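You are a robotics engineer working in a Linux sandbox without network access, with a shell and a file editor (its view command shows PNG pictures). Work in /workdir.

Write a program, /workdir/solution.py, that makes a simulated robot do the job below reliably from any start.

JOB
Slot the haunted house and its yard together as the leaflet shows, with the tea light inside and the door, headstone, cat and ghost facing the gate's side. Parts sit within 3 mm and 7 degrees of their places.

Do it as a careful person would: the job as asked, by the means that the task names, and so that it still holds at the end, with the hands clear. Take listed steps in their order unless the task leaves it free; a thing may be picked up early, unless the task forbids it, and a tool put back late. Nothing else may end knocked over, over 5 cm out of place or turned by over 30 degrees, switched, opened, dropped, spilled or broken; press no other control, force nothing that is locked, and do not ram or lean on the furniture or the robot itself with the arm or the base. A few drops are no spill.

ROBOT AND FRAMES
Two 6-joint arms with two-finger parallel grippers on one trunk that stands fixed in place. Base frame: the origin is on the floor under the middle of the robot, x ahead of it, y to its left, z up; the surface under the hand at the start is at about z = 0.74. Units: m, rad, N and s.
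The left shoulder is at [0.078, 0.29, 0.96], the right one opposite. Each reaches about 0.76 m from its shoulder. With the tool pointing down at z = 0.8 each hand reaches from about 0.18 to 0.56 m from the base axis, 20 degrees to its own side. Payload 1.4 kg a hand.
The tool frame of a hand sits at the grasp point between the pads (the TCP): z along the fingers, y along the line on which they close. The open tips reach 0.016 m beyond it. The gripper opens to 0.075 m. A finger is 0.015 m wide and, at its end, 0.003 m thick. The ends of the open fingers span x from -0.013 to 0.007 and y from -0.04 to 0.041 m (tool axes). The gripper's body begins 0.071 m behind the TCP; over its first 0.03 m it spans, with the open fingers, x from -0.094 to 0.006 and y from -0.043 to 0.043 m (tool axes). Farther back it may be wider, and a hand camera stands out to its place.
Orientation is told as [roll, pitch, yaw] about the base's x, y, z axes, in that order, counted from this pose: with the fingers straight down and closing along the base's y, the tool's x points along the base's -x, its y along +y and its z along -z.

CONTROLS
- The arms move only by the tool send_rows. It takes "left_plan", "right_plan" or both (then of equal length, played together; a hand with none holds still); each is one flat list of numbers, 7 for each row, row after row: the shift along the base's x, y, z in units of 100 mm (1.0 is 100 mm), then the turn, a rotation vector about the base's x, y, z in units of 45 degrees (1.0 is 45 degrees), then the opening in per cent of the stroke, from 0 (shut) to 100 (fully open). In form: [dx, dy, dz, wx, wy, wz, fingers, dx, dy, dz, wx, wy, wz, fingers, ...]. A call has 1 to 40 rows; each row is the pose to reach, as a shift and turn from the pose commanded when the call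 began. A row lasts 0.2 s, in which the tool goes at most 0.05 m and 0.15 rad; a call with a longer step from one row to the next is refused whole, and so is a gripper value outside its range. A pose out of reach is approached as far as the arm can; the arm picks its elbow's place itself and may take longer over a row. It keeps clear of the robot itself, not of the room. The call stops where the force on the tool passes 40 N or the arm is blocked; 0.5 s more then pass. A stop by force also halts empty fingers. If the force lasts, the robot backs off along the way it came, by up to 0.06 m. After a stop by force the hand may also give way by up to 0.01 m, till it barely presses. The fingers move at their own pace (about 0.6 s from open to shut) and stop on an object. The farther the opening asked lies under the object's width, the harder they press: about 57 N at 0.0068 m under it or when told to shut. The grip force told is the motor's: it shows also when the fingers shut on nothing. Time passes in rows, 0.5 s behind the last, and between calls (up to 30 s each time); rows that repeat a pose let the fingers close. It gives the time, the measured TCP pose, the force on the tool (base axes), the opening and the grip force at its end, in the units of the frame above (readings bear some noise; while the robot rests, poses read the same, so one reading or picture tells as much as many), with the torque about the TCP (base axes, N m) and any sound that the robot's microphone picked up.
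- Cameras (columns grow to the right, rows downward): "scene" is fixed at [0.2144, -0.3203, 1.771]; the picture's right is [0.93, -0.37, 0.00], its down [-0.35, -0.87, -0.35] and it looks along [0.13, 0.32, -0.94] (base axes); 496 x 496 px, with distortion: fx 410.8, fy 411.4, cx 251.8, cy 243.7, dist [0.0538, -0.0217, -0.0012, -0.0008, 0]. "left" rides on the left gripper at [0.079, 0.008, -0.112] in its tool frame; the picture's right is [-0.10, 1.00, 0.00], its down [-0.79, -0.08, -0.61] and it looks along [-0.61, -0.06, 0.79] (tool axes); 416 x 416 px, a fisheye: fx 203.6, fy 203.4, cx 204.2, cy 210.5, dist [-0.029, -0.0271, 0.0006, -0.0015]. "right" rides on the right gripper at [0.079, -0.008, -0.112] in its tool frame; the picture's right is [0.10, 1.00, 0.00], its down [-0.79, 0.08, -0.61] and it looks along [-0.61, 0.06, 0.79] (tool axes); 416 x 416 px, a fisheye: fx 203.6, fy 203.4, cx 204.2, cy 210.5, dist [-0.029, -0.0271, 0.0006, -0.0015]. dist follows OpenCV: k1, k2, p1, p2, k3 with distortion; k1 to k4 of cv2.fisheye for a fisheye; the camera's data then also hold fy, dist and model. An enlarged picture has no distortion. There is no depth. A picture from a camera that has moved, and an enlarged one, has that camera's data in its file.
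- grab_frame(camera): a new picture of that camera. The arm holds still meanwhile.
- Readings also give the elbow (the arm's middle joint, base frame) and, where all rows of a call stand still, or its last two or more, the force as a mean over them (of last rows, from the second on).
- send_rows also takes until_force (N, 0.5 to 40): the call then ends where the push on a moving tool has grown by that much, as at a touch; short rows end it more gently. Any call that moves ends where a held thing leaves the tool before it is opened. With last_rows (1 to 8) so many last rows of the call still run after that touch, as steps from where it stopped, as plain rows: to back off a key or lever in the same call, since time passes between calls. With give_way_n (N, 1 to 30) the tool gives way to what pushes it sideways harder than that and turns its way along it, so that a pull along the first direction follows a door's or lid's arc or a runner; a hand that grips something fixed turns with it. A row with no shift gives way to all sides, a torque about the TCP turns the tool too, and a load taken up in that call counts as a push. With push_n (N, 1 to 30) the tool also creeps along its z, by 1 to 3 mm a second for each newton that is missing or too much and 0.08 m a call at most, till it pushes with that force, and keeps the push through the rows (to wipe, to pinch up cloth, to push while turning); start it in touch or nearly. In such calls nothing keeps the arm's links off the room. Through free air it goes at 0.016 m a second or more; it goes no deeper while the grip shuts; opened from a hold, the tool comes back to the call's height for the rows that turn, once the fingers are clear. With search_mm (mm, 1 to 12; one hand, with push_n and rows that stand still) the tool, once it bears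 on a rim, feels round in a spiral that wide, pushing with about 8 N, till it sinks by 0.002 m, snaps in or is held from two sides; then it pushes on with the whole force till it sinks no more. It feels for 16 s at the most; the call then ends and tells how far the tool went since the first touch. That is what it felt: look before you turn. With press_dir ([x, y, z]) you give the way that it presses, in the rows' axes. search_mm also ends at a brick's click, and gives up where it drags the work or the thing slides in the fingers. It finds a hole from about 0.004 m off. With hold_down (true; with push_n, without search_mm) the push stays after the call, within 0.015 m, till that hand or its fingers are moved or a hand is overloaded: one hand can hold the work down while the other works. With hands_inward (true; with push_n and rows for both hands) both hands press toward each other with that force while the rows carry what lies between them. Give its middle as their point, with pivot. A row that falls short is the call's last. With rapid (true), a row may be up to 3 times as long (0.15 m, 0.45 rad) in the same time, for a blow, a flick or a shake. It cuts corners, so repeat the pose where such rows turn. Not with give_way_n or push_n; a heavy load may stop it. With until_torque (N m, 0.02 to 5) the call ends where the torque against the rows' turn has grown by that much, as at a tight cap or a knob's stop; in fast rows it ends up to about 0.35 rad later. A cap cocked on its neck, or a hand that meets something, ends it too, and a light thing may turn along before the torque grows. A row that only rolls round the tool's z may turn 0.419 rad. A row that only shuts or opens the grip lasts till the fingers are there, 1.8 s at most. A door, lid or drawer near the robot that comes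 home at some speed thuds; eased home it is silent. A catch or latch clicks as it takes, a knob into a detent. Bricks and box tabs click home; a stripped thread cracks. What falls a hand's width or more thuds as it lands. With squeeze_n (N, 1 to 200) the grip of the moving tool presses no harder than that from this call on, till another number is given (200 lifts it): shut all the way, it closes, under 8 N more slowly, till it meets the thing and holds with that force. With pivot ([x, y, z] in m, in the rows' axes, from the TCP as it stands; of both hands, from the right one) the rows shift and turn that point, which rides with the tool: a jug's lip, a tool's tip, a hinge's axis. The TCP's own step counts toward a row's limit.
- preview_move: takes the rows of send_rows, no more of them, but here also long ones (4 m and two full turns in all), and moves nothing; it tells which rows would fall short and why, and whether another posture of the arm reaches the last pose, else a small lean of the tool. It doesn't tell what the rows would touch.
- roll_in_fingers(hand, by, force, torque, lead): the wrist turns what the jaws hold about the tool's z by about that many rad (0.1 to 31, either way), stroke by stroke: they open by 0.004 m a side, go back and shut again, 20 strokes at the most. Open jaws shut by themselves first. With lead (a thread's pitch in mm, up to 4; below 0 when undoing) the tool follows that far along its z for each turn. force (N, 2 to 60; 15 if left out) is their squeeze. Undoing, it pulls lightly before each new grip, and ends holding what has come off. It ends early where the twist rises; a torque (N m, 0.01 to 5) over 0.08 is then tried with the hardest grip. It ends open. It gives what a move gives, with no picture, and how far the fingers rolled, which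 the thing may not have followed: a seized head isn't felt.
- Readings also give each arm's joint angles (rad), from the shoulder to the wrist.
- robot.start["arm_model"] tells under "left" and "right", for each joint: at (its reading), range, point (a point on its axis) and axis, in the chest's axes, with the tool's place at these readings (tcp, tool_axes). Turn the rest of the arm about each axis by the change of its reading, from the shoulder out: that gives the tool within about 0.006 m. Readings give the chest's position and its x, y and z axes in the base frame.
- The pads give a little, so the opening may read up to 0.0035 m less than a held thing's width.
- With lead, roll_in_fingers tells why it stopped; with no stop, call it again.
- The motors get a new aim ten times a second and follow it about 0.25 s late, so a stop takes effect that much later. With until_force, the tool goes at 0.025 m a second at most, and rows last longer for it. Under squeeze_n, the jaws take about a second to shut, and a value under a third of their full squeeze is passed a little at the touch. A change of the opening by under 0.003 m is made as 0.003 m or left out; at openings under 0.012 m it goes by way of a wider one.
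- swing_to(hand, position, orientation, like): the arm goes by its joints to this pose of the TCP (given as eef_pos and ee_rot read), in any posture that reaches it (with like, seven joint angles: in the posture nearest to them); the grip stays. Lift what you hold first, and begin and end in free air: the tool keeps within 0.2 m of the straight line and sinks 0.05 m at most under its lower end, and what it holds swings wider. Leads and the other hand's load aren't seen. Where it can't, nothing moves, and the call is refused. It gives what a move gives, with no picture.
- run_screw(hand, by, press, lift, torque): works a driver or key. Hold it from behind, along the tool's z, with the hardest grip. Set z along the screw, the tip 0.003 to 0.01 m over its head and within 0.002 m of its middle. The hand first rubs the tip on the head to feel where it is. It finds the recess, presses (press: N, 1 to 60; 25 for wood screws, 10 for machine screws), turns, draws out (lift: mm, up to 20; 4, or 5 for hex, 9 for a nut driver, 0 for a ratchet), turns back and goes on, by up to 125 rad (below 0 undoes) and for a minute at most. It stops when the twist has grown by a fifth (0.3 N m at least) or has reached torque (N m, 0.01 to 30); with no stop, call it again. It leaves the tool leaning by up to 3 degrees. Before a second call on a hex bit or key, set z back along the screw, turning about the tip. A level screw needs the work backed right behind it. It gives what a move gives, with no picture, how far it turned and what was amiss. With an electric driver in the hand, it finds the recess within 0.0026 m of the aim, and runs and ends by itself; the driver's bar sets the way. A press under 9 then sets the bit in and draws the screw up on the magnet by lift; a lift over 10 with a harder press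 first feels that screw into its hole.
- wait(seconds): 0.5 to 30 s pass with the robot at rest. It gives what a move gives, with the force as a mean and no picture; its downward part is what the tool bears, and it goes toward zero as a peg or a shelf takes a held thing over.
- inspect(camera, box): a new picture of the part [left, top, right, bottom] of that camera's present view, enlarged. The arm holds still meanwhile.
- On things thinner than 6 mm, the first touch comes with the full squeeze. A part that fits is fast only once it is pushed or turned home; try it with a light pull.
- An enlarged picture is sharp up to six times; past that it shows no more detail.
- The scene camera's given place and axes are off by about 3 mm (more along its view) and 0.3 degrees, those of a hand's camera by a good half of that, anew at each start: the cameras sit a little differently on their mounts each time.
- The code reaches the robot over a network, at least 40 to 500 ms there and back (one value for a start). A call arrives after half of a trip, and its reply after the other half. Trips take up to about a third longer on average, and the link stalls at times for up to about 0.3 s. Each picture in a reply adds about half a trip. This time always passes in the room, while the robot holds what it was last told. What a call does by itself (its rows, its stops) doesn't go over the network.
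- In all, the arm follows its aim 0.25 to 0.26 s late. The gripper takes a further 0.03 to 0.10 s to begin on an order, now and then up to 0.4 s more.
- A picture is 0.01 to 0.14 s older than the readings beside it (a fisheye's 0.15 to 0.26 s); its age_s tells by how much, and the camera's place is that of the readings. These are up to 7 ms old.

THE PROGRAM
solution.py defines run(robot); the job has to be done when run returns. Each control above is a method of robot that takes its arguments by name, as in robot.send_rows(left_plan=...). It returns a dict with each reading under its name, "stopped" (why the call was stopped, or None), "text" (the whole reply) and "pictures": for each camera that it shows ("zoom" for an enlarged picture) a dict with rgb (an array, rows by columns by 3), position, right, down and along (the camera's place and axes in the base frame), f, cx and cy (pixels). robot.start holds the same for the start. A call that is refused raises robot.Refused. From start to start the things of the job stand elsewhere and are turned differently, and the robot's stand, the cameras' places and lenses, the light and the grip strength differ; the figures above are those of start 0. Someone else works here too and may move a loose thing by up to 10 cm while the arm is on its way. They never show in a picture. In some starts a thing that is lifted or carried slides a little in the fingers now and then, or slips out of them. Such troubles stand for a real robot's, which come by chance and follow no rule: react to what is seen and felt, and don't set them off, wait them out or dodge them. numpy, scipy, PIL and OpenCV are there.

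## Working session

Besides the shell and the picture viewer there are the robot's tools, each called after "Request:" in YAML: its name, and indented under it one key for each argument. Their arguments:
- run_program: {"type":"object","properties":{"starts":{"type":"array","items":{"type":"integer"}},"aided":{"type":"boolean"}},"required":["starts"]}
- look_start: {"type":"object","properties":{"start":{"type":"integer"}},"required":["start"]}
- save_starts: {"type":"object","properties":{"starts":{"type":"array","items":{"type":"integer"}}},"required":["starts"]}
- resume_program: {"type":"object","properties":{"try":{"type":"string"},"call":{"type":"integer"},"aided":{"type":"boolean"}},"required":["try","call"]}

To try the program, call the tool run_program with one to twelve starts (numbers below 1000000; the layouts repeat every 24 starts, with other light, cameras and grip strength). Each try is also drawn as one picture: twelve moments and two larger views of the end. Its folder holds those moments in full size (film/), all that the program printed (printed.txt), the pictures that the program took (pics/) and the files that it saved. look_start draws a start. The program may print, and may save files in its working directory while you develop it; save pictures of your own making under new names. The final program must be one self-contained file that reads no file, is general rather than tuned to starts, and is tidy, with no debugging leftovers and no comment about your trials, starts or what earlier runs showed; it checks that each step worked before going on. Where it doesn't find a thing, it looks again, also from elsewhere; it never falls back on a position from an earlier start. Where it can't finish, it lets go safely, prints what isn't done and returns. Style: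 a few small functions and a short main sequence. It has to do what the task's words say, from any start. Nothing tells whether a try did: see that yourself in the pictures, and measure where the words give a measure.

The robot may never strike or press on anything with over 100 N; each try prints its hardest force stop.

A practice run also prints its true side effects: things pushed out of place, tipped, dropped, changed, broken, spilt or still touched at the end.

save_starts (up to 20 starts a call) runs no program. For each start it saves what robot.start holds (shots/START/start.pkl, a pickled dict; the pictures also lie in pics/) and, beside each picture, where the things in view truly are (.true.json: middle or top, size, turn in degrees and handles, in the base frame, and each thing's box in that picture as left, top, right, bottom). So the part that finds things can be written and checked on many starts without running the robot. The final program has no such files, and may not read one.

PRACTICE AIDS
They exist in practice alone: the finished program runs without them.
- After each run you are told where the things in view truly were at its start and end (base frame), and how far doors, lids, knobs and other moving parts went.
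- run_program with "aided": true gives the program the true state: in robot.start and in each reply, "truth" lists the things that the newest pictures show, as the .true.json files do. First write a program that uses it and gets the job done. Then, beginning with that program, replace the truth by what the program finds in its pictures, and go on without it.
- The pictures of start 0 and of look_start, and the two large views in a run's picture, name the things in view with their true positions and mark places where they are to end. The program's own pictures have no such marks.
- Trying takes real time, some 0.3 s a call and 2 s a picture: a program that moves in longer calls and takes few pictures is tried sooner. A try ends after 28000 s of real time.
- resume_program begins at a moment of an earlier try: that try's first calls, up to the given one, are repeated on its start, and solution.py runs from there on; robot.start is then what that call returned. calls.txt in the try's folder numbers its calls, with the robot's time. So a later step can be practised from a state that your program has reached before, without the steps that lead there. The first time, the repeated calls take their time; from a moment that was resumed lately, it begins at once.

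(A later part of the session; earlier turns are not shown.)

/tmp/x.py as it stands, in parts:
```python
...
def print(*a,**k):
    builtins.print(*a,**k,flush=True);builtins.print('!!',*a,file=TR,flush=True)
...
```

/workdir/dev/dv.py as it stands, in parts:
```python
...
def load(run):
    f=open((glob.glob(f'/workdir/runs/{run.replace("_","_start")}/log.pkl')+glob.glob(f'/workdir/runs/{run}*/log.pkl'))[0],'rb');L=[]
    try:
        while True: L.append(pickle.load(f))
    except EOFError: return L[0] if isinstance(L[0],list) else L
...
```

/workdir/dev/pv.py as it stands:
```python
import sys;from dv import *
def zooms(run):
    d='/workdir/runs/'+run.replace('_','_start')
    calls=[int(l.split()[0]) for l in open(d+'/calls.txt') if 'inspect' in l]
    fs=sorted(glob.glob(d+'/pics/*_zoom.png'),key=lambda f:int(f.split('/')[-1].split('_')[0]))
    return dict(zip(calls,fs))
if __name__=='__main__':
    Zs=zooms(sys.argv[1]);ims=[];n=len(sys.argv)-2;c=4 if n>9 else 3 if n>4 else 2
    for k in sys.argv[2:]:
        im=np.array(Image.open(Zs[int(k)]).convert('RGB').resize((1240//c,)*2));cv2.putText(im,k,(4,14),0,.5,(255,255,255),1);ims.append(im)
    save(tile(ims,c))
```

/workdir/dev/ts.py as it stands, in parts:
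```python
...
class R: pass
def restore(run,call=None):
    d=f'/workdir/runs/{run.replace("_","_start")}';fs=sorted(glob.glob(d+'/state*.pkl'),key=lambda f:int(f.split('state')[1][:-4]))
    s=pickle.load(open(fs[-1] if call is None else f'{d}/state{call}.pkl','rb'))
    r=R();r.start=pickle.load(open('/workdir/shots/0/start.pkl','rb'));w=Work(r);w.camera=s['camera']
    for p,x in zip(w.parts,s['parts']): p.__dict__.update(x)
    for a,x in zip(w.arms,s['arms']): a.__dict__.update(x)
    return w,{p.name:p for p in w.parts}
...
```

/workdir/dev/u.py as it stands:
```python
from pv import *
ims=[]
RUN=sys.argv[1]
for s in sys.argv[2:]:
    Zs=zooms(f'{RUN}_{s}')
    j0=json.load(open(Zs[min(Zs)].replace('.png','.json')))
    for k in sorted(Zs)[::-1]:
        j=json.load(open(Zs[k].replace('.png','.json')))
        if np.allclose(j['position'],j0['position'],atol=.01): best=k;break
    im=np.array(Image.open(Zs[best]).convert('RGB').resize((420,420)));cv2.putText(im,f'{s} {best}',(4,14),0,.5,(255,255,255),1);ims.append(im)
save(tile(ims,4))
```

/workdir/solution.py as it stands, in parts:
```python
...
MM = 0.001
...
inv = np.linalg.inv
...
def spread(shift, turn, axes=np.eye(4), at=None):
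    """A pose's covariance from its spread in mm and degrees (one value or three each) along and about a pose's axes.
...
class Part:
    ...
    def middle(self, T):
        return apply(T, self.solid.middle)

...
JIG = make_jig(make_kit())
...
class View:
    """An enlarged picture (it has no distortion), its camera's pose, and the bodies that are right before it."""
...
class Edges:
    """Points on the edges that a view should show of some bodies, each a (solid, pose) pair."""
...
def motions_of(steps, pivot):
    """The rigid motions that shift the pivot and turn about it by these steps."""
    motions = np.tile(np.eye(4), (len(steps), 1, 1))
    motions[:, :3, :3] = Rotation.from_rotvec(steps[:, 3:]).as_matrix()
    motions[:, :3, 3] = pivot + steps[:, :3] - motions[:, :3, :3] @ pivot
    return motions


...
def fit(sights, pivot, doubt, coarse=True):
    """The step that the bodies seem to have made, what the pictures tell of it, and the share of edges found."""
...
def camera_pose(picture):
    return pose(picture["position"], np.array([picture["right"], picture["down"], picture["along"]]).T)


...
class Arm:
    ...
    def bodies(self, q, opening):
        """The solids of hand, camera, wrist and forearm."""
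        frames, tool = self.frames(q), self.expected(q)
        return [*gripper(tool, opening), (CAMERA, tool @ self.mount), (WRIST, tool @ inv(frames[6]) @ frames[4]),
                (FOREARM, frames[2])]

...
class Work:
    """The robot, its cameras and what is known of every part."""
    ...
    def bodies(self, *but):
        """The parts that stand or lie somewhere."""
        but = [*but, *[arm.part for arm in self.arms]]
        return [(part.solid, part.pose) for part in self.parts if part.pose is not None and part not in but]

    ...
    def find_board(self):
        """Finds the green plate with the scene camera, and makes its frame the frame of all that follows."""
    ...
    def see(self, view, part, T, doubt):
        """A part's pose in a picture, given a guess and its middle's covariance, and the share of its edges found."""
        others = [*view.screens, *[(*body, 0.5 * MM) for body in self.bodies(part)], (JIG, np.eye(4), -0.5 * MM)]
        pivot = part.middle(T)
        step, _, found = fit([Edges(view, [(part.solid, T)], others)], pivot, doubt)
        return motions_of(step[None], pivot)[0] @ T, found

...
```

View /workdir/dev/b.png

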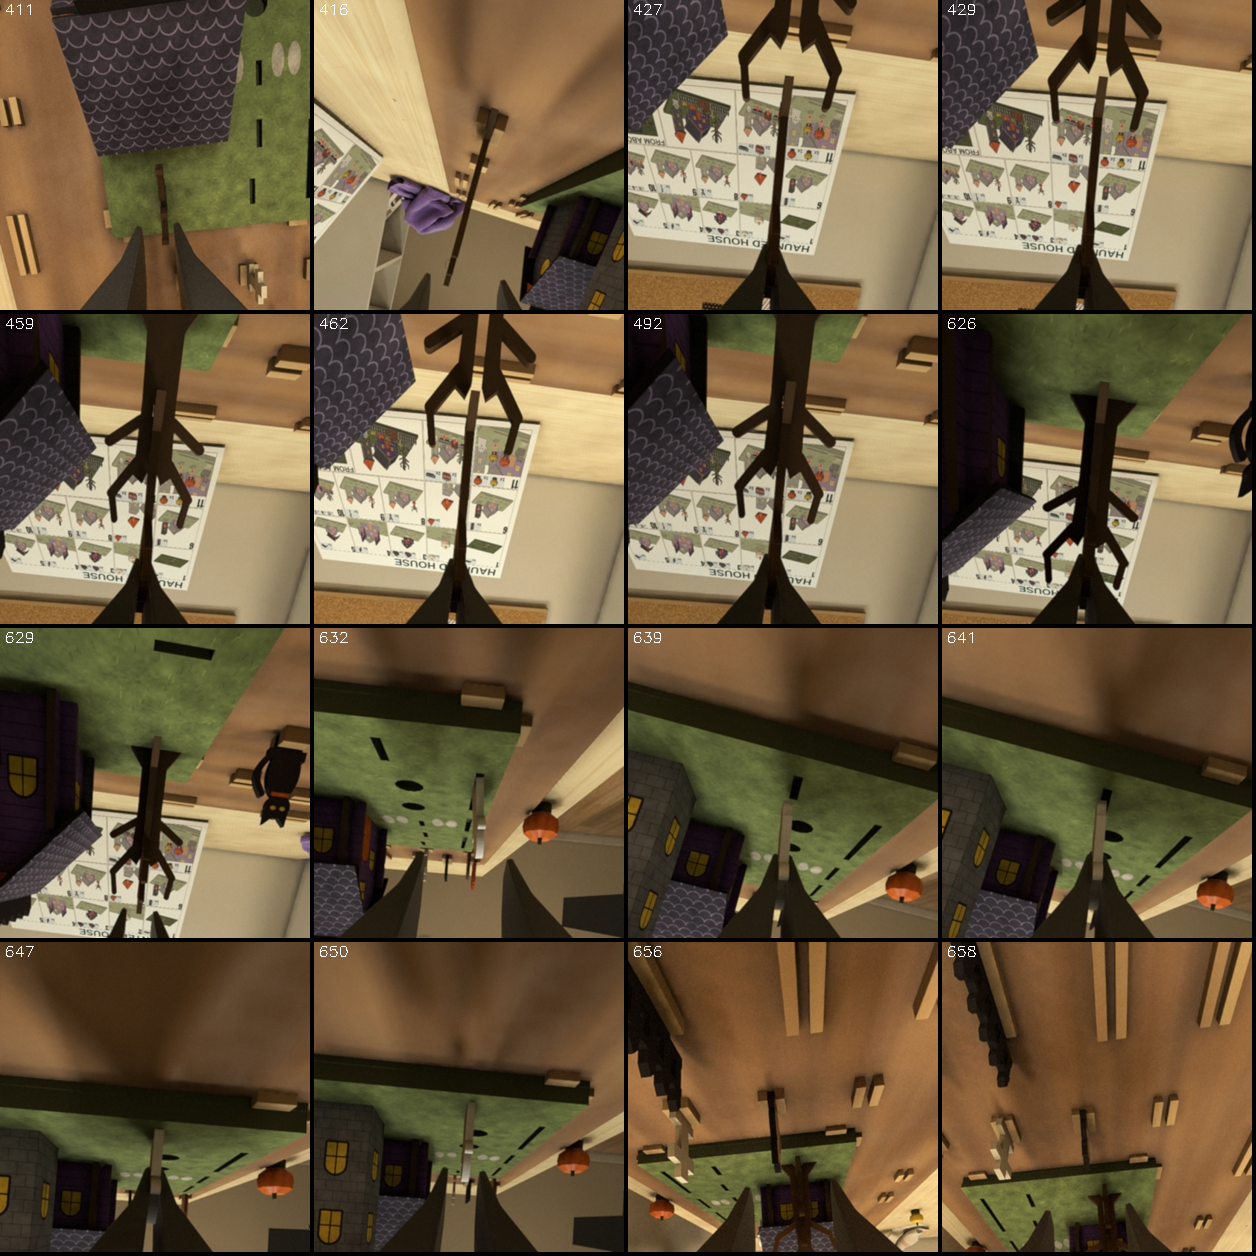

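View /workdir/dev/a.png

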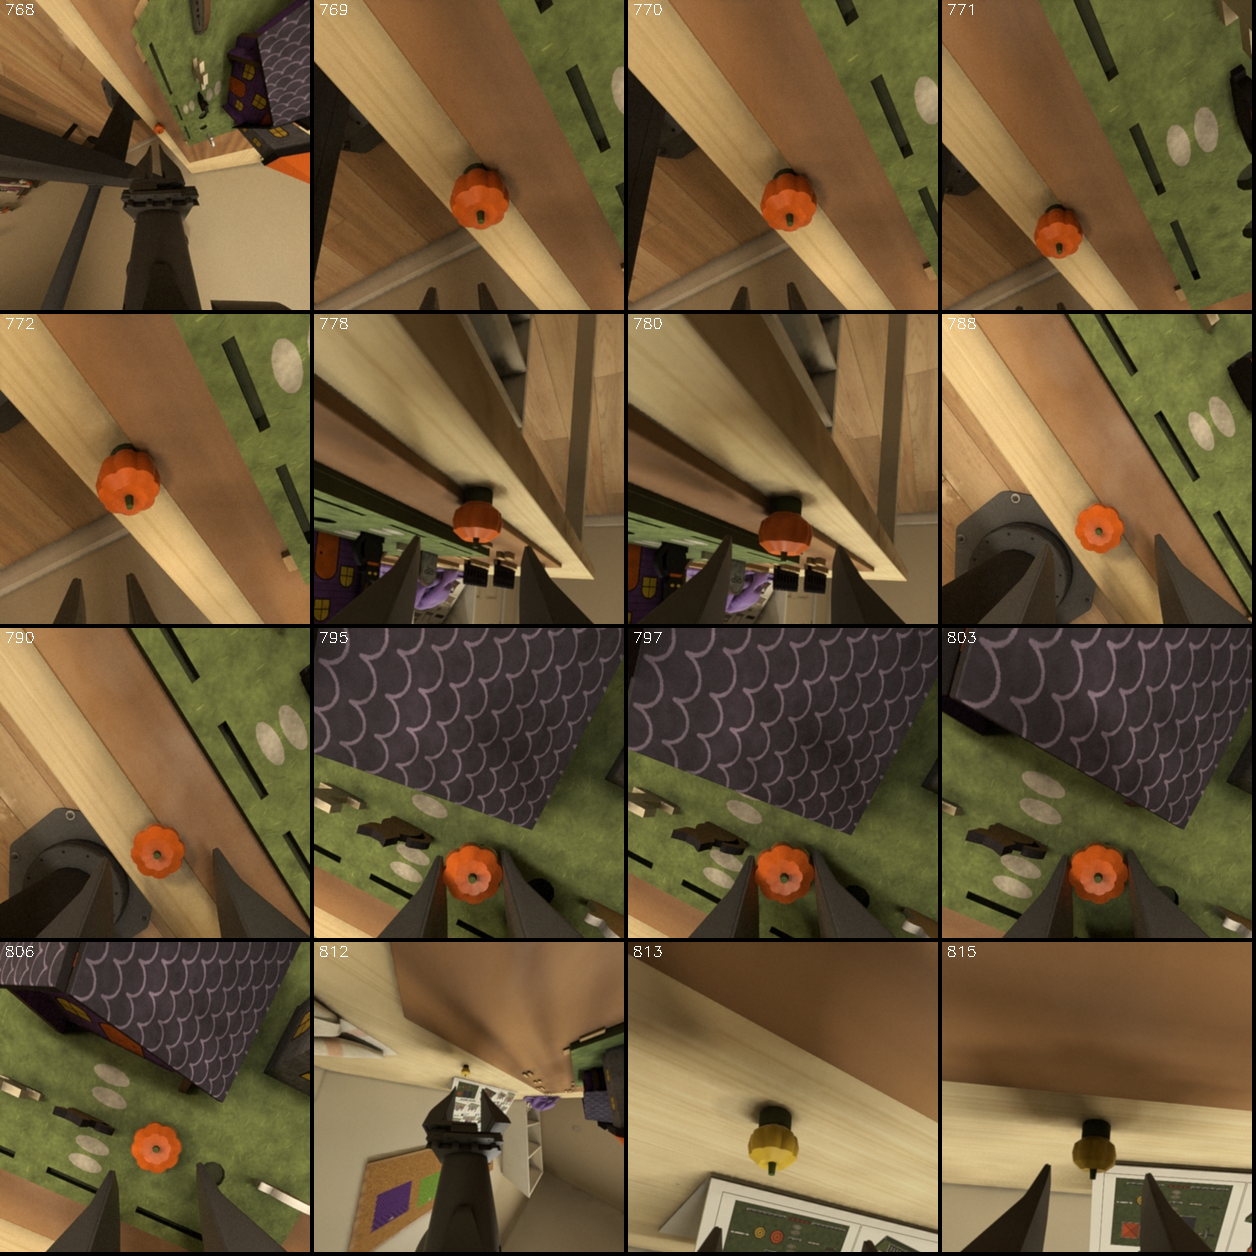

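Request:
run_program:
  starts: [83,60,61,62,63,64,65,90,67,69,70,71]

```text
start 83: the program ran to its end; ended at 1834 s after 605 calls; force stops 0; side effects: none; picture: runs/029_start83/film.png
truly, at the start (base frame, m): door wall middle [0.518, 0.153, 0.802], turned -90.0 degrees; stone gable wall middle [0.518, 0.015, 0.802], turned -90.0 degrees; window wall middle [0.45, 0.153, 0.777], turned -90.0 degrees; window wall middle [0.392, 0.153, 0.777], turned -90.0 degrees; gabled roof middle [0.564, -0.389, 0.782], turned -101.0 degrees; square tower middle [0.624, -0.099, 0.758], turned 118.0 degrees; tower spire middle [0.37, -0.32, 0.779], turned -90.0 degrees; battery tea light middle [0.37, -0.4, 0.767], turned -90.0 degrees; tree trunk middle [0.502, -0.095, 0.798], turned -90.0 degrees; tree top middle [0.5, -0.18, 0.8], turned -90.0 degrees; picket fence middle [0.33, 0.153, 0.768], turned -90.0 degrees; picket fence middle [0.282, 0.153, 0.768], turned -90.0 degrees; yard gate middle [0.235, 0.153, 0.775], turned -90.0 degrees; round headstone middle [0.25, 0.063, 0.77], turned -90.0 degrees; grave cross middle [0.31, 0.063, 0.773], turned -90.0 degrees; little ghost middle [0.43, 0.063, 0.773], turned -90.0 degrees
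truly, at the end (base frame, m): door wall middle [0.347, -0.104, 0.807], turned -90.0 degrees; stone gable wall middle [0.407, -0.104, 0.807], turned -90.0 degrees; window wall middle [0.377, -0.066, 0.79], turned 0.0 degrees; window wall middle [0.378, -0.143, 0.79], turned -180.0 degrees; gabled roof middle [0.377, -0.104, 0.844], turned -90.0 degrees; square tower middle [0.384, -0.199, 0.808], turned 0.0 degrees; tower spire middle [0.384, -0.199, 0.888], turned -90.0 degrees; battery tea light middle [0.377, -0.104, 0.771], turned -60.0 degrees; tree trunk middle [0.381, -0.015, 0.802], turned -90.0 degrees; tree top middle [0.381, -0.015, 0.813], turned 0.0 degrees; picket fence middle [0.261, -0.033, 0.772], turned -90.0 degrees; picket fence middle [0.261, -0.176, 0.772], turned -90.0 degrees; yard gate middle [0.261, -0.105, 0.779], turned -90.0 degrees; round headstone middle [0.307, -0.012, 0.775], turned -90.0 degrees; grave cross middle [0.301, -0.057, 0.778], turned -90.0 degrees; little ghost middle [0.309, -0.221, 0.777], turned -90.0 degrees
tower: the tower is not where it was
All parts are in place.

start 60: the program ran to its end; ended at 1442 s after 519 calls; force stops 0; side effects: none; picture: runs/029_start60/film.png
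truly, at the start (base frame, m): door wall middle [0.618, 0.253, 0.802], turned -90.0 degrees; stone gable wall middle [0.618, 0.115, 0.802], turned -90.0 degrees; window wall middle [0.55, 0.253, 0.777], turned -90.0 degrees; window wall middle [0.492, 0.253, 0.777], turned -90.0 degrees; gabled roof middle [0.469, -0.396, 0.78], turned 92.0 degrees; square tower middle [0.357, -0.268, 0.804], turned 167.0 degrees; tower spire middle [0.47, -0.22, 0.779], turned -90.0 degrees; battery tea light middle [0.46, -0.295, 0.767], turned -59.0 degrees; tree trunk middle [0.602, 0.005, 0.798], turned -90.0 degrees; tree top middle [0.6, -0.08, 0.8], turned -90.0 degrees; picket fence middle [0.43, 0.253, 0.768], turned -90.0 degrees; picket fence middle [0.382, 0.253, 0.768], turned -90.0 degrees; yard gate middle [0.335, 0.253, 0.775], turned -90.0 degrees; round headstone middle [0.35, 0.163, 0.77], turned -90.0 degrees; grave cross middle [0.41, 0.163, 0.773], turned -90.0 degrees; little ghost middle [0.53, 0.163, 0.773], turned -90.0 degrees
truly, at the end (base frame, m): door wall middle [0.447, -0.004, 0.807], turned -90.0 degrees; stone gable wall middle [0.507, -0.004, 0.807], turned -90.0 degrees; window wall middle [0.477, 0.034, 0.79], turned 0.0 degrees; window wall middle [0.477, -0.042, 0.79], turned 0.0 degrees; gabled roof middle [0.477, -0.004, 0.844], turned 90.0 degrees; square tower middle [0.484, -0.098, 0.808], turned -179.0 degrees; tower spire middle [0.484, -0.099, 0.888], turned -90.0 degrees; battery tea light middle [0.477, -0.004, 0.771], turned -59.0 degrees; tree trunk middle [0.48, 0.086, 0.802], turned -89.0 degrees; tree top middle [0.48, 0.085, 0.813], turned -180.0 degrees; picket fence middle [0.36, 0.068, 0.772], turned -90.0 degrees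; picket fence middle [0.361, -0.077, 0.772], turned -90.0 degrees; yard gate middle [0.361, -0.004, 0.779], turned -90.0 degrees; round headstone middle [0.406, 0.088, 0.775], turned -90.0 degrees; grave cross middle [0.4, 0.044, 0.778], turned -90.0 degrees; little ghost middle [0.409, -0.12, 0.777], turned -90.0 degrees
All parts are in place.

start 61: the program ran to its end; ended at 1472 s after 563 calls; force stops 0; side effects: none; picture: runs/029_start61/film.png
truly, at the start (base frame, m): door wall middle [0.568, 0.303, 0.802], turned -90.0 degrees; stone gable wall middle [0.568, 0.165, 0.802], turned -90.0 degrees; window wall middle [0.5, 0.303, 0.777], turned -90.0 degrees; window wall middle [0.442, 0.303, 0.777], turned -90.0 degrees; gabled roof middle [0.59, -0.209, 0.78], turned -10.0 degrees; square tower middle [0.586, -0.111, 0.804], turned -176.0 degrees; tower spire middle [0.42, -0.17, 0.779], turned -90.0 degrees; battery tea light middle [0.439, -0.25, 0.767], turned -94.0 degrees; tree trunk middle [0.552, 0.055, 0.798], turned -90.0 degrees; tree top middle [0.55, -0.03, 0.8], turned -90.0 degrees; picket fence middle [0.38, 0.303, 0.768], turned -90.0 degrees; picket fence middle [0.332, 0.303, 0.768], turned -90.0 degrees; yard gate middle [0.285, 0.303, 0.775], turned -90.0 degrees; round headstone middle [0.3, 0.213, 0.77], turned -90.0 degrees; grave cross middle [0.36, 0.213, 0.773], turned -90.0 degrees; little ghost middle [0.48, 0.213, 0.773], turned -90.0 degrees
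truly, at the end (base frame, m): door wall middle [0.397, 0.046, 0.807], turned -90.0 degrees; stone gable wall middle [0.457, 0.046, 0.807], turned -90.0 degrees; window wall middle [0.427, 0.084, 0.79], turned 180.0 degrees; window wall middle [0.427, 0.008, 0.79], turned 180.0 degrees; gabled roof middle [0.427, 0.046, 0.844], turned 90.0 degrees; square tower middle [0.435, -0.048, 0.808], turned 180.0 degrees; tower spire middle [0.435, -0.049, 0.888], turned -90.0 degrees; battery tea light middle [0.428, 0.045, 0.771], turned 56.0 degrees; tree trunk middle [0.432, 0.136, 0.802], turned -90.0 degrees; tree top middle [0.432, 0.136, 0.813], turned 0.0 degrees; picket fence middle [0.311, 0.117, 0.772], turned -90.0 degrees; picket fence middle [0.312, -0.027, 0.772], turned -90.0 degrees; yard gate middle [0.312, 0.046, 0.779], turned -90.0 degrees; round headstone middle [0.357, 0.138, 0.775], turned -90.0 degrees; grave cross middle [0.351, 0.093, 0.778], turned -90.0 degrees; little ghost middle [0.36, -0.07, 0.777], turned -90.0 degrees
All parts are in place.

start 62: the program ran to its end; ended at 1679 s after 604 calls; force stops 0; side effects: none; picture: runs/029_start62/film.png
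truly, at the start (base frame, m): door wall middle [0.618, 0.303, 0.802], turned -90.0 degrees; stone gable wall middle [0.618, 0.165, 0.802], turned -90.0 degrees; window wall middle [0.55, 0.303, 0.777], turned -90.0 degrees; window wall middle [0.492, 0.303, 0.777], turned -90.0 degrees; gabled roof middle [0.603, -0.252, 0.78], turned 89.0 degrees; square tower middle [0.719, 0.13, 0.796], turned 168.0 degrees; tower spire middle [0.462, -0.138, 0.779], turned -67.0 degrees; battery tea light middle [0.501, -0.263, 0.767], turned -3.0 degrees; tree trunk middle [0.602, 0.055, 0.798], turned -90.0 degrees; tree top middle [0.6, -0.03, 0.8], turned -90.0 degrees; picket fence middle [0.43, 0.303, 0.768], turned -90.0 degrees; picket fence middle [0.382, 0.303, 0.768], turned -90.0 degrees; yard gate middle [0.335, 0.303, 0.775], turned -90.0 degrees; round headstone middle [0.35, 0.213, 0.77], turned -90.0 degrees; grave cross middle [0.41, 0.213, 0.773], turned -90.0 degrees; little ghost middle [0.53, 0.213, 0.773], turned -90.0 degrees
truly, at the end (base frame, m): door wall middle [0.447, 0.046, 0.807], turned -90.0 degrees; stone gable wall middle [0.507, 0.046, 0.807], turned -90.0 degrees; window wall middle [0.478, 0.084, 0.79], turned 180.0 degrees; window wall middle [0.477, 0.008, 0.79], turned 0.0 degrees; gabled roof middle [0.477, 0.046, 0.844], turned 90.0 degrees; square tower middle [0.484, -0.049, 0.808], turned -180.0 degrees; tower spire middle [0.484, -0.049, 0.888], turned -91.0 degrees; battery tea light middle [0.477, 0.045, 0.771], turned 27.0 degrees; tree trunk middle [0.481, 0.136, 0.802], turned -90.0 degrees; tree top middle [0.48, 0.136, 0.813], turned -1.0 degrees; picket fence middle [0.361, 0.118, 0.772], turned -90.0 degrees;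 picket fence middle [0.361, -0.027, 0.772], turned -90.0 degrees; yard gate middle [0.361, 0.046, 0.779], turned -90.0 degrees; round headstone middle [0.407, 0.138, 0.775], turned -89.0 degrees; grave cross middle [0.401, 0.094, 0.778], turned -90.0 degrees; little ghost middle [0.409, -0.07, 0.777], turned -90.0 degrees
All parts are in place.

start 63: the program ran to its end; ended at 1462 s after 536 calls; force stops 0; side effects: none; picture: runs/029_start63/film.png
truly, at the start (base frame, m): door wall middle [0.568, 0.253, 0.802], turned -90.0 degrees; stone gable wall middle [0.568, 0.115, 0.802], turned -90.0 degrees; window wall middle [0.5, 0.253, 0.777], turned -90.0 degrees; window wall middle [0.442, 0.253, 0.777], turned -90.0 degrees; gabled roof middle [0.526, -0.222, 0.784], turned -13.0 degrees; square tower middle [0.584, -0.043, 0.804], turned -93.0 degrees; tower spire middle [0.422, -0.241, 0.779], turned -90.0 degrees; battery tea light middle [0.42, -0.3, 0.767], turned -90.0 degrees; tree trunk middle [0.553, 0.005, 0.798], turned -90.0 degrees; tree top middle [0.55, -0.08, 0.8], turned -90.0 degrees; picket fence middle [0.38, 0.253, 0.768], turned -90.0 degrees; picket fence middle [0.332, 0.253, 0.768], turned -90.0 degrees; yard gate middle [0.285, 0.253, 0.775], turned -90.0 degrees; round headstone middle [0.3, 0.163, 0.77], turned -90.0 degrees; grave cross middle [0.36, 0.163, 0.773], turned -90.0 degrees; little ghost middle [0.48, 0.163, 0.773], turned -90.0 degrees
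truly, at the end (base frame, m): door wall middle [0.398, -0.004, 0.807], turned -90.0 degrees; stone gable wall middle [0.458, -0.005, 0.807], turned -90.0 degrees; window wall middle [0.428, 0.034, 0.79], turned 0.0 degrees; window wall middle [0.428, -0.042, 0.79], turned 0.0 degrees; gabled roof middle [0.427, -0.005, 0.844], turned -90.0 degrees; square tower middle [0.434, -0.099, 0.808], turned -90.0 degrees; tower spire middle [0.434, -0.099, 0.888], turned -90.0 degrees; battery tea light middle [0.427, -0.005, 0.771], turned -90.0 degrees; tree trunk middle [0.432, 0.085, 0.802], turned -90.0 degrees; tree top middle [0.432, 0.085, 0.813], turned -180.0 degrees; picket fence middle [0.312, 0.068, 0.772], turned -90.0 degrees; picket fence middle [0.312, -0.077, 0.772], turned -90.0 degrees; yard gate middle [0.312, -0.004, 0.779], turned -90.0 degrees; round headstone middle [0.358, 0.088, 0.775], turned -90.0 degrees; grave cross middle [0.352, 0.044, 0.778], turned -90.0 degrees; little ghost middle [0.36, -0.12, 0.777], turned -90.0 degrees
All parts are in place.

start 64: the program ran to its end; ended at 1538 s after 557 calls; force stops 0; side effects: none; picture: runs/029_start64/film.png
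truly, at the start (base frame, m): door wall middle [0.568, 0.253, 0.802], turned -90.0 degrees; stone gable wall middle [0.568, 0.115, 0.802], turned -90.0 degrees; window wall middle [0.5, 0.253, 0.777], turned -90.0 degrees; window wall middle [0.442, 0.253, 0.777], turned -90.0 degrees; gabled roof middle [0.581, -0.278, 0.784], turned -66.0 degrees; square tower middle [0.619, -0.174, 0.796], turned -176.0 degrees; tower spire middle [0.42, -0.22, 0.779], turned -90.0 degrees; battery tea light middle [0.48, -0.262, 0.767], turned 35.0 degrees; tree trunk middle [0.552, 0.005, 0.798], turned -90.0 degrees; tree top middle [0.55, -0.08, 0.8], turned -90.0 degrees; picket fence middle [0.38, 0.253, 0.768], turned -90.0 degrees; picket fence middle [0.332, 0.253, 0.768], turned -90.0 degrees; yard gate middle [0.285, 0.253, 0.775], turned -90.0 degrees; round headstone middle [0.3, 0.163, 0.77], turned -90.0 degrees; grave cross middle [0.36, 0.163, 0.773], turned -90.0 degrees; little ghost middle [0.48, 0.163, 0.773], turned -90.0 degrees
truly, at the end (base frame, m): door wall middle [0.397, -0.004, 0.807], turned -90.0 degrees; stone gable wall middle [0.457, -0.004, 0.807], turned -90.0 degrees; window wall middle [0.428, 0.034, 0.79], turned 0.0 degrees; window wall middle [0.428, -0.042, 0.79], turned 0.0 degrees; gabled roof middle [0.428, -0.004, 0.844], turned -90.0 degrees; square tower middle [0.435, -0.099, 0.808], turned 180.0 degrees; tower spire middle [0.435, -0.099, 0.888], turned -90.0 degrees; battery tea light middle [0.427, -0.005, 0.771], turned 94.0 degrees; tree trunk middle [0.431, 0.086, 0.802], turned -90.0 degrees; tree top middle [0.432, 0.086, 0.813], turned -180.0 degrees; picket fence middle [0.311, 0.068, 0.772], turned -90.0 degrees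; picket fence middle [0.311, -0.077, 0.772], turned -90.0 degrees; yard gate middle [0.311, -0.004, 0.779], turned -90.0 degrees; round headstone middle [0.357, 0.088, 0.775], turned -89.0 degrees; grave cross middle [0.351, 0.044, 0.778], turned -90.0 degrees; little ghost middle [0.36, -0.12, 0.777], turned -90.0 degrees
orange pumpkin: the orange pumpkin is not where it was
yellow pumpkin: the yellow pumpkin is not where it was
All parts are in place.

start 65: the program ran to its end; ended at 1656 s after 590 calls; force stops 0; side effects: none; picture: runs/029_start65/film.png
truly, at the start (base frame, m): door wall middle [0.618, 0.303, 0.802], turned -90.0 degrees; stone gable wall middle [0.618, 0.165, 0.802], turned -90.0 degrees; window wall middle [0.55, 0.303, 0.777], turned -90.0 degrees; window wall middle [0.492, 0.303, 0.777], turned -90.0 degrees; gabled roof middle [0.549, -0.325, 0.78], turned 85.0 degrees; square tower middle [0.694, -0.085, 0.77], turned -96.0 degrees; tower spire middle [0.522, -0.15, 0.779], turned -172.0 degrees; battery tea light middle [0.462, -0.248, 0.767], turned -11.0 degrees; tree trunk middle [0.602, 0.055, 0.798], turned -90.0 degrees; tree top middle [0.6, -0.03, 0.8], turned -90.0 degrees; picket fence middle [0.43, 0.303, 0.768], turned -90.0 degrees; picket fence middle [0.382, 0.303, 0.768], turned -90.0 degrees; yard gate middle [0.335, 0.303, 0.775], turned -90.0 degrees; round headstone middle [0.35, 0.213, 0.77], turned -90.0 degrees; grave cross middle [0.41, 0.213, 0.773], turned -90.0 degrees; little ghost middle [0.53, 0.213, 0.773], turned -90.0 degrees
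truly, at the end (base frame, m): door wall middle [0.448, 0.046, 0.807], turned -90.0 degrees; stone gable wall middle [0.507, 0.045, 0.807], turned -90.0 degrees; window wall middle [0.478, 0.084, 0.79], turned 180.0 degrees; window wall middle [0.478, 0.007, 0.79], turned 180.0 degrees; gabled roof middle [0.476, 0.045, 0.844], turned 90.0 degrees; square tower middle [0.484, -0.049, 0.808], turned 1.0 degrees; tower spire middle [0.485, -0.049, 0.888], turned -180.0 degrees; battery tea light middle [0.477, 0.045, 0.771], turned 49.0 degrees; tree trunk middle [0.481, 0.136, 0.802], turned -90.0 degrees; tree top middle [0.481, 0.136, 0.813], turned 0.0 degrees; picket fence middle [0.362, 0.118, 0.772], turned -90.0 degrees; picket fence middle [0.361, -0.027, 0.772], turned -90.0 degrees; yard gate middle [0.361, 0.046, 0.779], turned -90.0 degrees; round headstone middle [0.407, 0.137, 0.775], turned -89.0 degrees; grave cross middle [0.401, 0.094, 0.778], turned -90.0 degrees; little ghost middle [0.41, -0.07, 0.777], turned -90.0 degrees
All parts are in place.

start 90: the program ran to its end; ended at 1718 s after 551 calls; force stops 0; side effects: none; picture: runs/029_start90/film.png
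truly, at the start (base frame, m): door wall middle [0.518, 0.303, 0.802], turned -90.0 degrees; stone gable wall middle [0.518, 0.165, 0.802], turned -90.0 degrees; window wall middle [0.45, 0.303, 0.777], turned -90.0 degrees; window wall middle [0.392, 0.303, 0.777], turned -90.0 degrees; gabled roof middle [0.536, -0.161, 0.78], turned -41.0 degrees; square tower middle [0.621, 0.043, 0.758], turned -73.0 degrees; tower spire middle [0.365, -0.137, 0.779], turned -150.0 degrees; battery tea light middle [0.405, -0.256, 0.767], turned 6.0 degrees; tree trunk middle [0.502, 0.055, 0.798], turned -90.0 degrees; tree top middle [0.5, -0.03, 0.8], turned -90.0 degrees; picket fence middle [0.33, 0.303, 0.768], turned -90.0 degrees; picket fence middle [0.282, 0.303, 0.768], turned -90.0 degrees; yard gate middle [0.235, 0.303, 0.775], turned -90.0 degrees; round headstone middle [0.25, 0.213, 0.77], turned -90.0 degrees; grave cross middle [0.31, 0.213, 0.773], turned -90.0 degrees; little ghost middle [0.43, 0.213, 0.773], turned -90.0 degrees
truly, at the end (base frame, m): door wall middle [0.347, 0.046, 0.807], turned -90.0 degrees; stone gable wall middle [0.407, 0.046, 0.807], turned -90.0 degrees; window wall middle [0.378, 0.084, 0.79], turned 0.0 degrees; window wall middle [0.378, 0.008, 0.79], turned 0.0 degrees; gabled roof middle [0.377, 0.046, 0.844], turned -90.0 degrees; square tower middle [0.384, -0.048, 0.808], turned -90.0 degrees; tower spire middle [0.385, -0.049, 0.888], turned -90.0 degrees; battery tea light middle [0.377, 0.045, 0.771], turned 156.0 degrees; tree trunk middle [0.381, 0.136, 0.802], turned -90.0 degrees; tree top middle [0.381, 0.136, 0.813], turned 0.0 degrees; picket fence middle [0.261, 0.118, 0.772], turned -90.0 degrees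; picket fence middle [0.261, -0.027, 0.772], turned -90.0 degrees; yard gate middle [0.262, 0.046, 0.779], turned -90.0 degrees; round headstone middle [0.307, 0.137, 0.775], turned -89.0 degrees; grave cross middle [0.301, 0.094, 0.778], turned -90.0 degrees; little ghost middle [0.309, -0.07, 0.777], turned -90.0 degrees
All parts are in place.

start 67: the program ran to its end; ended at 1572 s after 605 calls; force stops 0; side effects: none; picture: runs/029_start67/film.png
truly, at the start (base frame, m): door wall middle [0.568, 0.253, 0.802], turned -90.0 degrees; stone gable wall middle [0.568, 0.115, 0.802], turned -90.0 degrees; window wall middle [0.5, 0.253, 0.777], turned -90.0 degrees; window wall middle [0.442, 0.253, 0.777], turned -90.0 degrees; gabled roof middle [0.573, -0.309, 0.78], turned 179.0 degrees; square tower middle [0.638, 0.135, 0.796], turned 156.0 degrees; tower spire middle [0.472, -0.231, 0.779], turned 169.0 degrees; battery tea light middle [0.42, -0.3, 0.767], turned -90.0 degrees; tree trunk middle [0.553, 0.005, 0.798], turned -90.0 degrees; tree top middle [0.55, -0.08, 0.8], turned -90.0 degrees; picket fence middle [0.38, 0.253, 0.768], turned -90.0 degrees; picket fence middle [0.332, 0.253, 0.768], turned -90.0 degrees; yard gate middle [0.285, 0.253, 0.775], turned -90.0 degrees; round headstone middle [0.3, 0.163, 0.77], turned -90.0 degrees; grave cross middle [0.36, 0.163, 0.773], turned -90.0 degrees; little ghost middle [0.48, 0.163, 0.773], turned -90.0 degrees
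truly, at the end (base frame, m): door wall middle [0.397, -0.004, 0.807], turned -90.0 degrees; stone gable wall middle [0.457, -0.004, 0.807], turned -90.0 degrees; window wall middle [0.428, 0.034, 0.79], turned 0.0 degrees; window wall middle [0.428, -0.042, 0.79], turned 0.0 degrees; gabled roof middle [0.427, -0.004, 0.844], turned -90.0 degrees; square tower middle [0.434, -0.099, 0.808], turned 91.0 degrees; tower spire middle [0.435, -0.099, 0.888], turned -180.0 degrees; battery tea light middle [0.427, -0.005, 0.771], turned -150.0 degrees; tree trunk middle [0.431, 0.086, 0.802], turned -90.0 degrees; tree top middle [0.431, 0.086, 0.813], turned 0.0 degrees; picket fence middle [0.311, 0.067, 0.772], turned -90.0 degrees; picket fence middle [0.311, -0.076, 0.772], turned -90.0 degrees; yard gate middle [0.312, -0.004, 0.779], turned -90.0 degrees; round headstone middle [0.357, 0.088, 0.775], turned -90.0 degrees; grave cross middle [0.351, 0.043, 0.778], turned -90.0 degrees; little ghost middle [0.36, -0.12, 0.777], turned -90.0 degrees
All parts are in place.

start 69: the program ran to its end; ended at 1606 s after 585 calls; force stops 0; side effects: none; picture: runs/029_start69/film.png
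truly, at the start (base frame, m): door wall middle [0.568, 0.253, 0.802], turned -90.0 degrees; stone gable wall middle [0.568, 0.115, 0.802], turned -90.0 degrees; window wall middle [0.5, 0.253, 0.777], turned -90.0 degrees; window wall middle [0.442, 0.253, 0.777], turned -90.0 degrees; gabled roof middle [0.499, -0.335, 0.78], turned 99.0 degrees; square tower middle [0.647, -0.224, 0.796], turned -89.0 degrees; tower spire middle [0.42, -0.22, 0.779], turned -90.0 degrees; battery tea light middle [0.409, -0.306, 0.767], turned -170.0 degrees; tree trunk middle [0.552, 0.005, 0.798], turned -90.0 degrees; tree top middle [0.55, -0.08, 0.8], turned -90.0 degrees; picket fence middle [0.38, 0.253, 0.768], turned -90.0 degrees; picket fence middle [0.332, 0.253, 0.768], turned -90.0 degrees; yard gate middle [0.285, 0.253, 0.775], turned -90.0 degrees; round headstone middle [0.3, 0.163, 0.77], turned -90.0 degrees; grave cross middle [0.36, 0.163, 0.773], turned -90.0 degrees; little ghost middle [0.48, 0.163, 0.773], turned -90.0 degrees
truly, at the end (base frame, m): door wall middle [0.398, -0.004, 0.807], turned -90.0 degrees; stone gable wall middle [0.458, -0.005, 0.807], turned -90.0 degrees; window wall middle [0.428, 0.034, 0.79], turned 0.0 degrees; window wall middle [0.428, -0.042, 0.79], turned 0.0 degrees; gabled roof middle [0.428, -0.005, 0.844], turned 90.0 degrees; square tower middle [0.435, -0.099, 0.808], turned -90.0 degrees; tower spire middle [0.435, -0.099, 0.888], turned -90.0 degrees; battery tea light middle [0.428, -0.005, 0.771], turned -141.0 degrees; tree trunk middle [0.432, 0.085, 0.802], turned -90.0 degrees; tree top middle [0.433, 0.085, 0.813], turned 180.0 degrees; picket fence middle [0.312, 0.068, 0.772], turned -90.0 degrees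; picket fence middle [0.312, -0.077, 0.772], turned -90.0 degrees; yard gate middle [0.312, -0.004, 0.779], turned -90.0 degrees; round headstone middle [0.358, 0.088, 0.775], turned -90.0 degrees; grave cross middle [0.352, 0.044, 0.778], turned -90.0 degrees; little ghost middle [0.36, -0.12, 0.777], turned -90.0 degrees
All parts are in place.

start 70: the program ran to its end; ended at 1604 s after 551 calls; force stops 0; side effects: none; picture: runs/029_start70/film.png
truly, at the start (base frame, m): door wall middle [0.618, 0.203, 0.802], turned -90.0 degrees; stone gable wall middle [0.618, 0.065, 0.802], turned -90.0 degrees; window wall middle [0.55, 0.203, 0.777], turned -90.0 degrees; window wall middle [0.492, 0.203, 0.777], turned -90.0 degrees; gabled roof middle [0.644, -0.338, 0.78], turned -144.0 degrees; square tower middle [0.426, -0.469, 0.796], turned -147.0 degrees; tower spire middle [0.465, -0.231, 0.779], turned 89.0 degrees; battery tea light middle [0.483, -0.344, 0.767], turned -89.0 degrees; tree trunk middle [0.603, -0.045, 0.798], turned -90.0 degrees; tree top middle [0.6, -0.13, 0.8], turned -90.0 degrees; picket fence middle [0.43, 0.203, 0.768], turned -90.0 degrees; picket fence middle [0.382, 0.203, 0.768], turned -90.0 degrees; yard gate middle [0.335, 0.203, 0.775], turned -90.0 degrees; round headstone middle [0.35, 0.113, 0.77], turned -90.0 degrees; grave cross middle [0.41, 0.113, 0.773], turned -90.0 degrees; little ghost middle [0.53, 0.113, 0.773], turned -90.0 degrees
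truly, at the end (base frame, m): door wall middle [0.448, -0.054, 0.807], turned -90.0 degrees; stone gable wall middle [0.508, -0.054, 0.807], turned -90.0 degrees; window wall middle [0.477, -0.016, 0.79], turned 0.0 degrees; window wall middle [0.478, -0.092, 0.79], turned 0.0 degrees; gabled roof middle [0.477, -0.054, 0.844], turned -90.0 degrees; square tower middle [0.484, -0.148, 0.808], turned -90.0 degrees; tower spire middle [0.484, -0.148, 0.888], turned 89.0 degrees; battery tea light middle [0.477, -0.055, 0.771], turned 29.0 degrees; tree trunk middle [0.482, 0.035, 0.802], turned -90.0 degrees; tree top middle [0.482, 0.035, 0.813], turned 180.0 degrees; picket fence middle [0.361, 0.017, 0.772], turned -90.0 degrees; picket fence middle [0.361, -0.126, 0.772], turned -90.0 degrees; yard gate middle [0.362, -0.055, 0.779], turned -90.0 degrees; round headstone middle [0.407, 0.038, 0.775], turned -90.0 degrees; grave cross middle [0.402, -0.006, 0.778], turned -90.0 degrees; little ghost middle [0.409, -0.171, 0.777], turned -90.0 degrees
All parts are in place.

start 71: the program ran to its end; ended at 1650 s after 547 calls; force stops 0; side effects: none; picture: runs/029_start71/film.png
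truly, at the start (base frame, m): door wall middle [0.618, 0.303, 0.802], turned -90.0 degrees; stone gable wall middle [0.618, 0.165, 0.802], turned -90.0 degrees; window wall middle [0.55, 0.303, 0.777], turned -90.0 degrees; window wall middle [0.492, 0.303, 0.777], turned -90.0 degrees; gabled roof middle [0.623, -0.195, 0.78], turned 5.0 degrees; square tower middle [0.314, -0.142, 0.804], turned -143.0 degrees; tower spire middle [0.503, -0.155, 0.779], turned 115.0 degrees; battery tea light middle [0.506, -0.257, 0.767], turned -153.0 degrees; tree trunk middle [0.602, 0.055, 0.798], turned -90.0 degrees; tree top middle [0.6, -0.03, 0.8], turned -90.0 degrees; picket fence middle [0.43, 0.303, 0.768], turned -90.0 degrees; picket fence middle [0.382, 0.303, 0.768], turned -90.0 degrees; yard gate middle [0.335, 0.303, 0.775], turned -90.0 degrees; round headstone middle [0.35, 0.213, 0.77], turned -90.0 degrees; grave cross middle [0.41, 0.213, 0.773], turned -90.0 degrees; little ghost middle [0.53, 0.213, 0.773], turned -90.0 degrees
truly, at the end (base frame, m): door wall middle [0.447, 0.046, 0.807], turned -90.0 degrees; stone gable wall middle [0.507, 0.046, 0.807], turned -90.0 degrees; window wall middle [0.477, 0.084, 0.79], turned -180.0 degrees; window wall middle [0.477, 0.009, 0.79], turned -180.0 degrees; gabled roof middle [0.477, 0.046, 0.844], turned 90.0 degrees; square tower middle [0.484, -0.048, 0.808], turned -180.0 degrees; tower spire middle [0.483, -0.049, 0.888], turned 90.0 degrees; battery tea light middle [0.477, 0.046, 0.771], turned -123.0 degrees; tree trunk middle [0.481, 0.136, 0.802], turned -90.0 degrees; tree top middle [0.481, 0.137, 0.813], turned 0.0 degrees; picket fence middle [0.36, 0.118, 0.772], turned -90.0 degrees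; picket fence middle [0.361, -0.027, 0.772], turned -90.0 degrees; yard gate middle [0.361, 0.046, 0.779], turned -90.0 degrees; round headstone middle [0.407, 0.138, 0.775], turned -90.0 degrees; grave cross middle [0.401, 0.094, 0.778], turned -90.0 degrees; little ghost middle [0.409, -0.07, 0.777], turned -90.0 degrees
All parts are in place.
```

```bash
cd /workdir/dev; timeout 60 python3 u.py 029 83 60 61 62 63 64 65 90 67 69 70 71; cp a.png b.png
cat > v.py <<'E'
from pv import *
from ts import R
# measure cat and pumpkins against the plate in each try's last scene picture
for run in ['028_%d'%s for s in (68,55,48,49,50,52,53,54,56,57,58)]+['029_%d'%s for s in (83,60,61,62,63,64,65,90,67,69,70,71)]:
    Zs=zooms(run);ks=sorted(Zs)
    def pic(k):
        j=json.load(open(Zs[k].replace('.png','.json')));j['rgb']=np.array(Image.open(Zs[k]).convert('RGB'));return j
    r=R();r.start=pickle.load(open('/workdir/shots/0/start.pkl','rb'));w=Work(r)
    first=[pic(ks[0]),pic(ks[1]),pic(ks[1])];w.camera=camera_pose(first[0]);it=iter(first)
    w.scene=lambda pts:View(next(it),w.camera)
    w.find_board()
    last=next(p for p in map(pic,ks[::-1]) if np.allclose(p['position'],first[0]['position'],atol=.01))
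    for p in w.parts: p.pose=p.place
    v=View(last,w.camera)
    step,_,f=fit([Edges(v,[(JIG,np.eye(4))],[(*b,MM) for b in w.bodies()])],np.zeros(3),spread((4,4,.5),(.1,.1,1)))
    v.camera=inv(motions_of(step[None],np.zeros(3))[0])@v.camera
    out=[]
    for p in w.parts:
        if p.name=='cat' or 'pumpkin' in p.name:
            T,fd=w.see(v,p,p.place,spread((1,1,3),(2,2,2)))
            out.append('%s %.1fmm %.1fdeg (%.2f)'%(p.name[:3],np.linalg.norm(p.middle(T)-p.middle(p.place))/MM,np.degrees(np.arccos(min(1,T[2,2]))),fd))
    print(run,round(f,2),*out)
E
timeout 250 python3 -u v.py; cd /workdir; cmp solution.py runs/029_start71/solution.py && echo same; grep -nE "open\(|pickle|truth|\.save|imwrite|start [0-9]|TODO|debug" solution.py
```

```text
028_68 0.94 cat 0.3mm 0.9deg (0.58) ora 1.0mm 1.1deg (0.55) yel 1.1mm 0.5deg (0.42)
028_55 0.89 cat 0.6mm 1.2deg (0.70) ora 1.5mm 0.2deg (0.62) yel 1.8mm 0.1deg (0.40)
028_48 0.86 cat 0.9mm 1.2deg (0.73) ora 0.1mm 0.3deg (0.57) yel 0.6mm 0.1deg (0.37)
028_49 0.87 cat 0.6mm 1.7deg (0.59) ora 0.3mm 0.5deg (0.66) yel 0.9mm 0.6deg (0.44)
028_50 0.91 cat 0.3mm 1.0deg (0.58) ora 0.4mm 0.2deg (0.78) yel 0.3mm 0.3deg (0.71)
028_52 0.94 cat 0.3mm 0.7deg (0.59) ora 0.2mm 0.2deg (0.71) yel 0.4mm 0.4deg (0.70)
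028_53 0.91 cat 0.1mm 1.2deg (0.58) ora 0.2mm 0.3deg (0.80) yel 0.4mm 0.6deg (0.78)
028_54 0.95 cat 0.4mm 0.6deg (0.67) ora 0.6mm 0.4deg (0.78) yel 0.1mm 0.5deg (0.71)
028_56 0.93 cat 0.1mm 0.3deg (0.64) ora 0.4mm 0.2deg (0.72) yel 0.2mm 0.1deg (0.68)
028_57 0.94 cat 0.5mm 0.8deg (0.54) ora 0.6mm 0.1deg (0.70) yel 0.5mm 0.5deg (0.67)
028_58 0.95 cat 1.2mm 0.2deg (0.72) ora 0.7mm 0.1deg (0.79) yel 0.4mm 0.5deg (0.59)
029_83 0.93 cat 0.7mm 0.3deg (0.78) ora 0.1mm 0.2deg (0.77) yel 0.5mm 0.1deg (0.69)
029_60 0.92 cat 0.6mm 0.5deg (0.74) ora 0.7mm 0.1deg (0.79) yel 0.7mm 0.4deg (0.68)
029_61 0.69 cat 0.5mm 1.4deg (0.57) ora 0.7mm 0.3deg (0.76) yel 1.9mm 0.0deg (0.14)
029_62 0.93 cat 0.2mm 0.8deg (0.57) ora 0.7mm 0.0deg (0.71) yel 0.8mm 0.4deg (0.71)
029_63 0.95 cat 0.6mm 2.0deg (0.62) ora 0.7mm 0.4deg (0.74) yel 0.7mm 0.6deg (0.57)
029_64 0.95 cat 0.2mm 0.3deg (0.77) ora 0.1mm 0.2deg (0.76) yel 0.4mm 0.4deg (0.65)
029_65 0.93 cat 0.3mm 0.6deg (0.62) ora 0.2mm 0.2deg (0.77) yel 0.5mm 0.3deg (0.77)
029_90 0.96 cat 0.5mm 0.5deg (0.57) ora 0.5mm 0.0deg (0.82) yel 0.3mm 0.5deg (0.75)
029_67 0.94 cat 0.1mm 0.5deg (0.54) ora 0.4mm 0.2deg (0.74) yel 0.3mm 0.5deg (0.76)
029_69 0.9 cat 0.7mm 0.4deg (0.74) ora 0.6mm 0.5deg (0.72) yel 0.7mm 0.5deg (0.67)
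029_70 0.92 cat 0.7mm 1.9deg (0.61) ora 0.5mm 0.8deg (0.64) yel 0.3mm 0.4deg (0.61)
029_71 0.94 cat 0.2mm 0.6deg (0.73) ora 0.2mm 0.3deg (0.72) yel 0.2mm 0.5deg (0.66)
same
```

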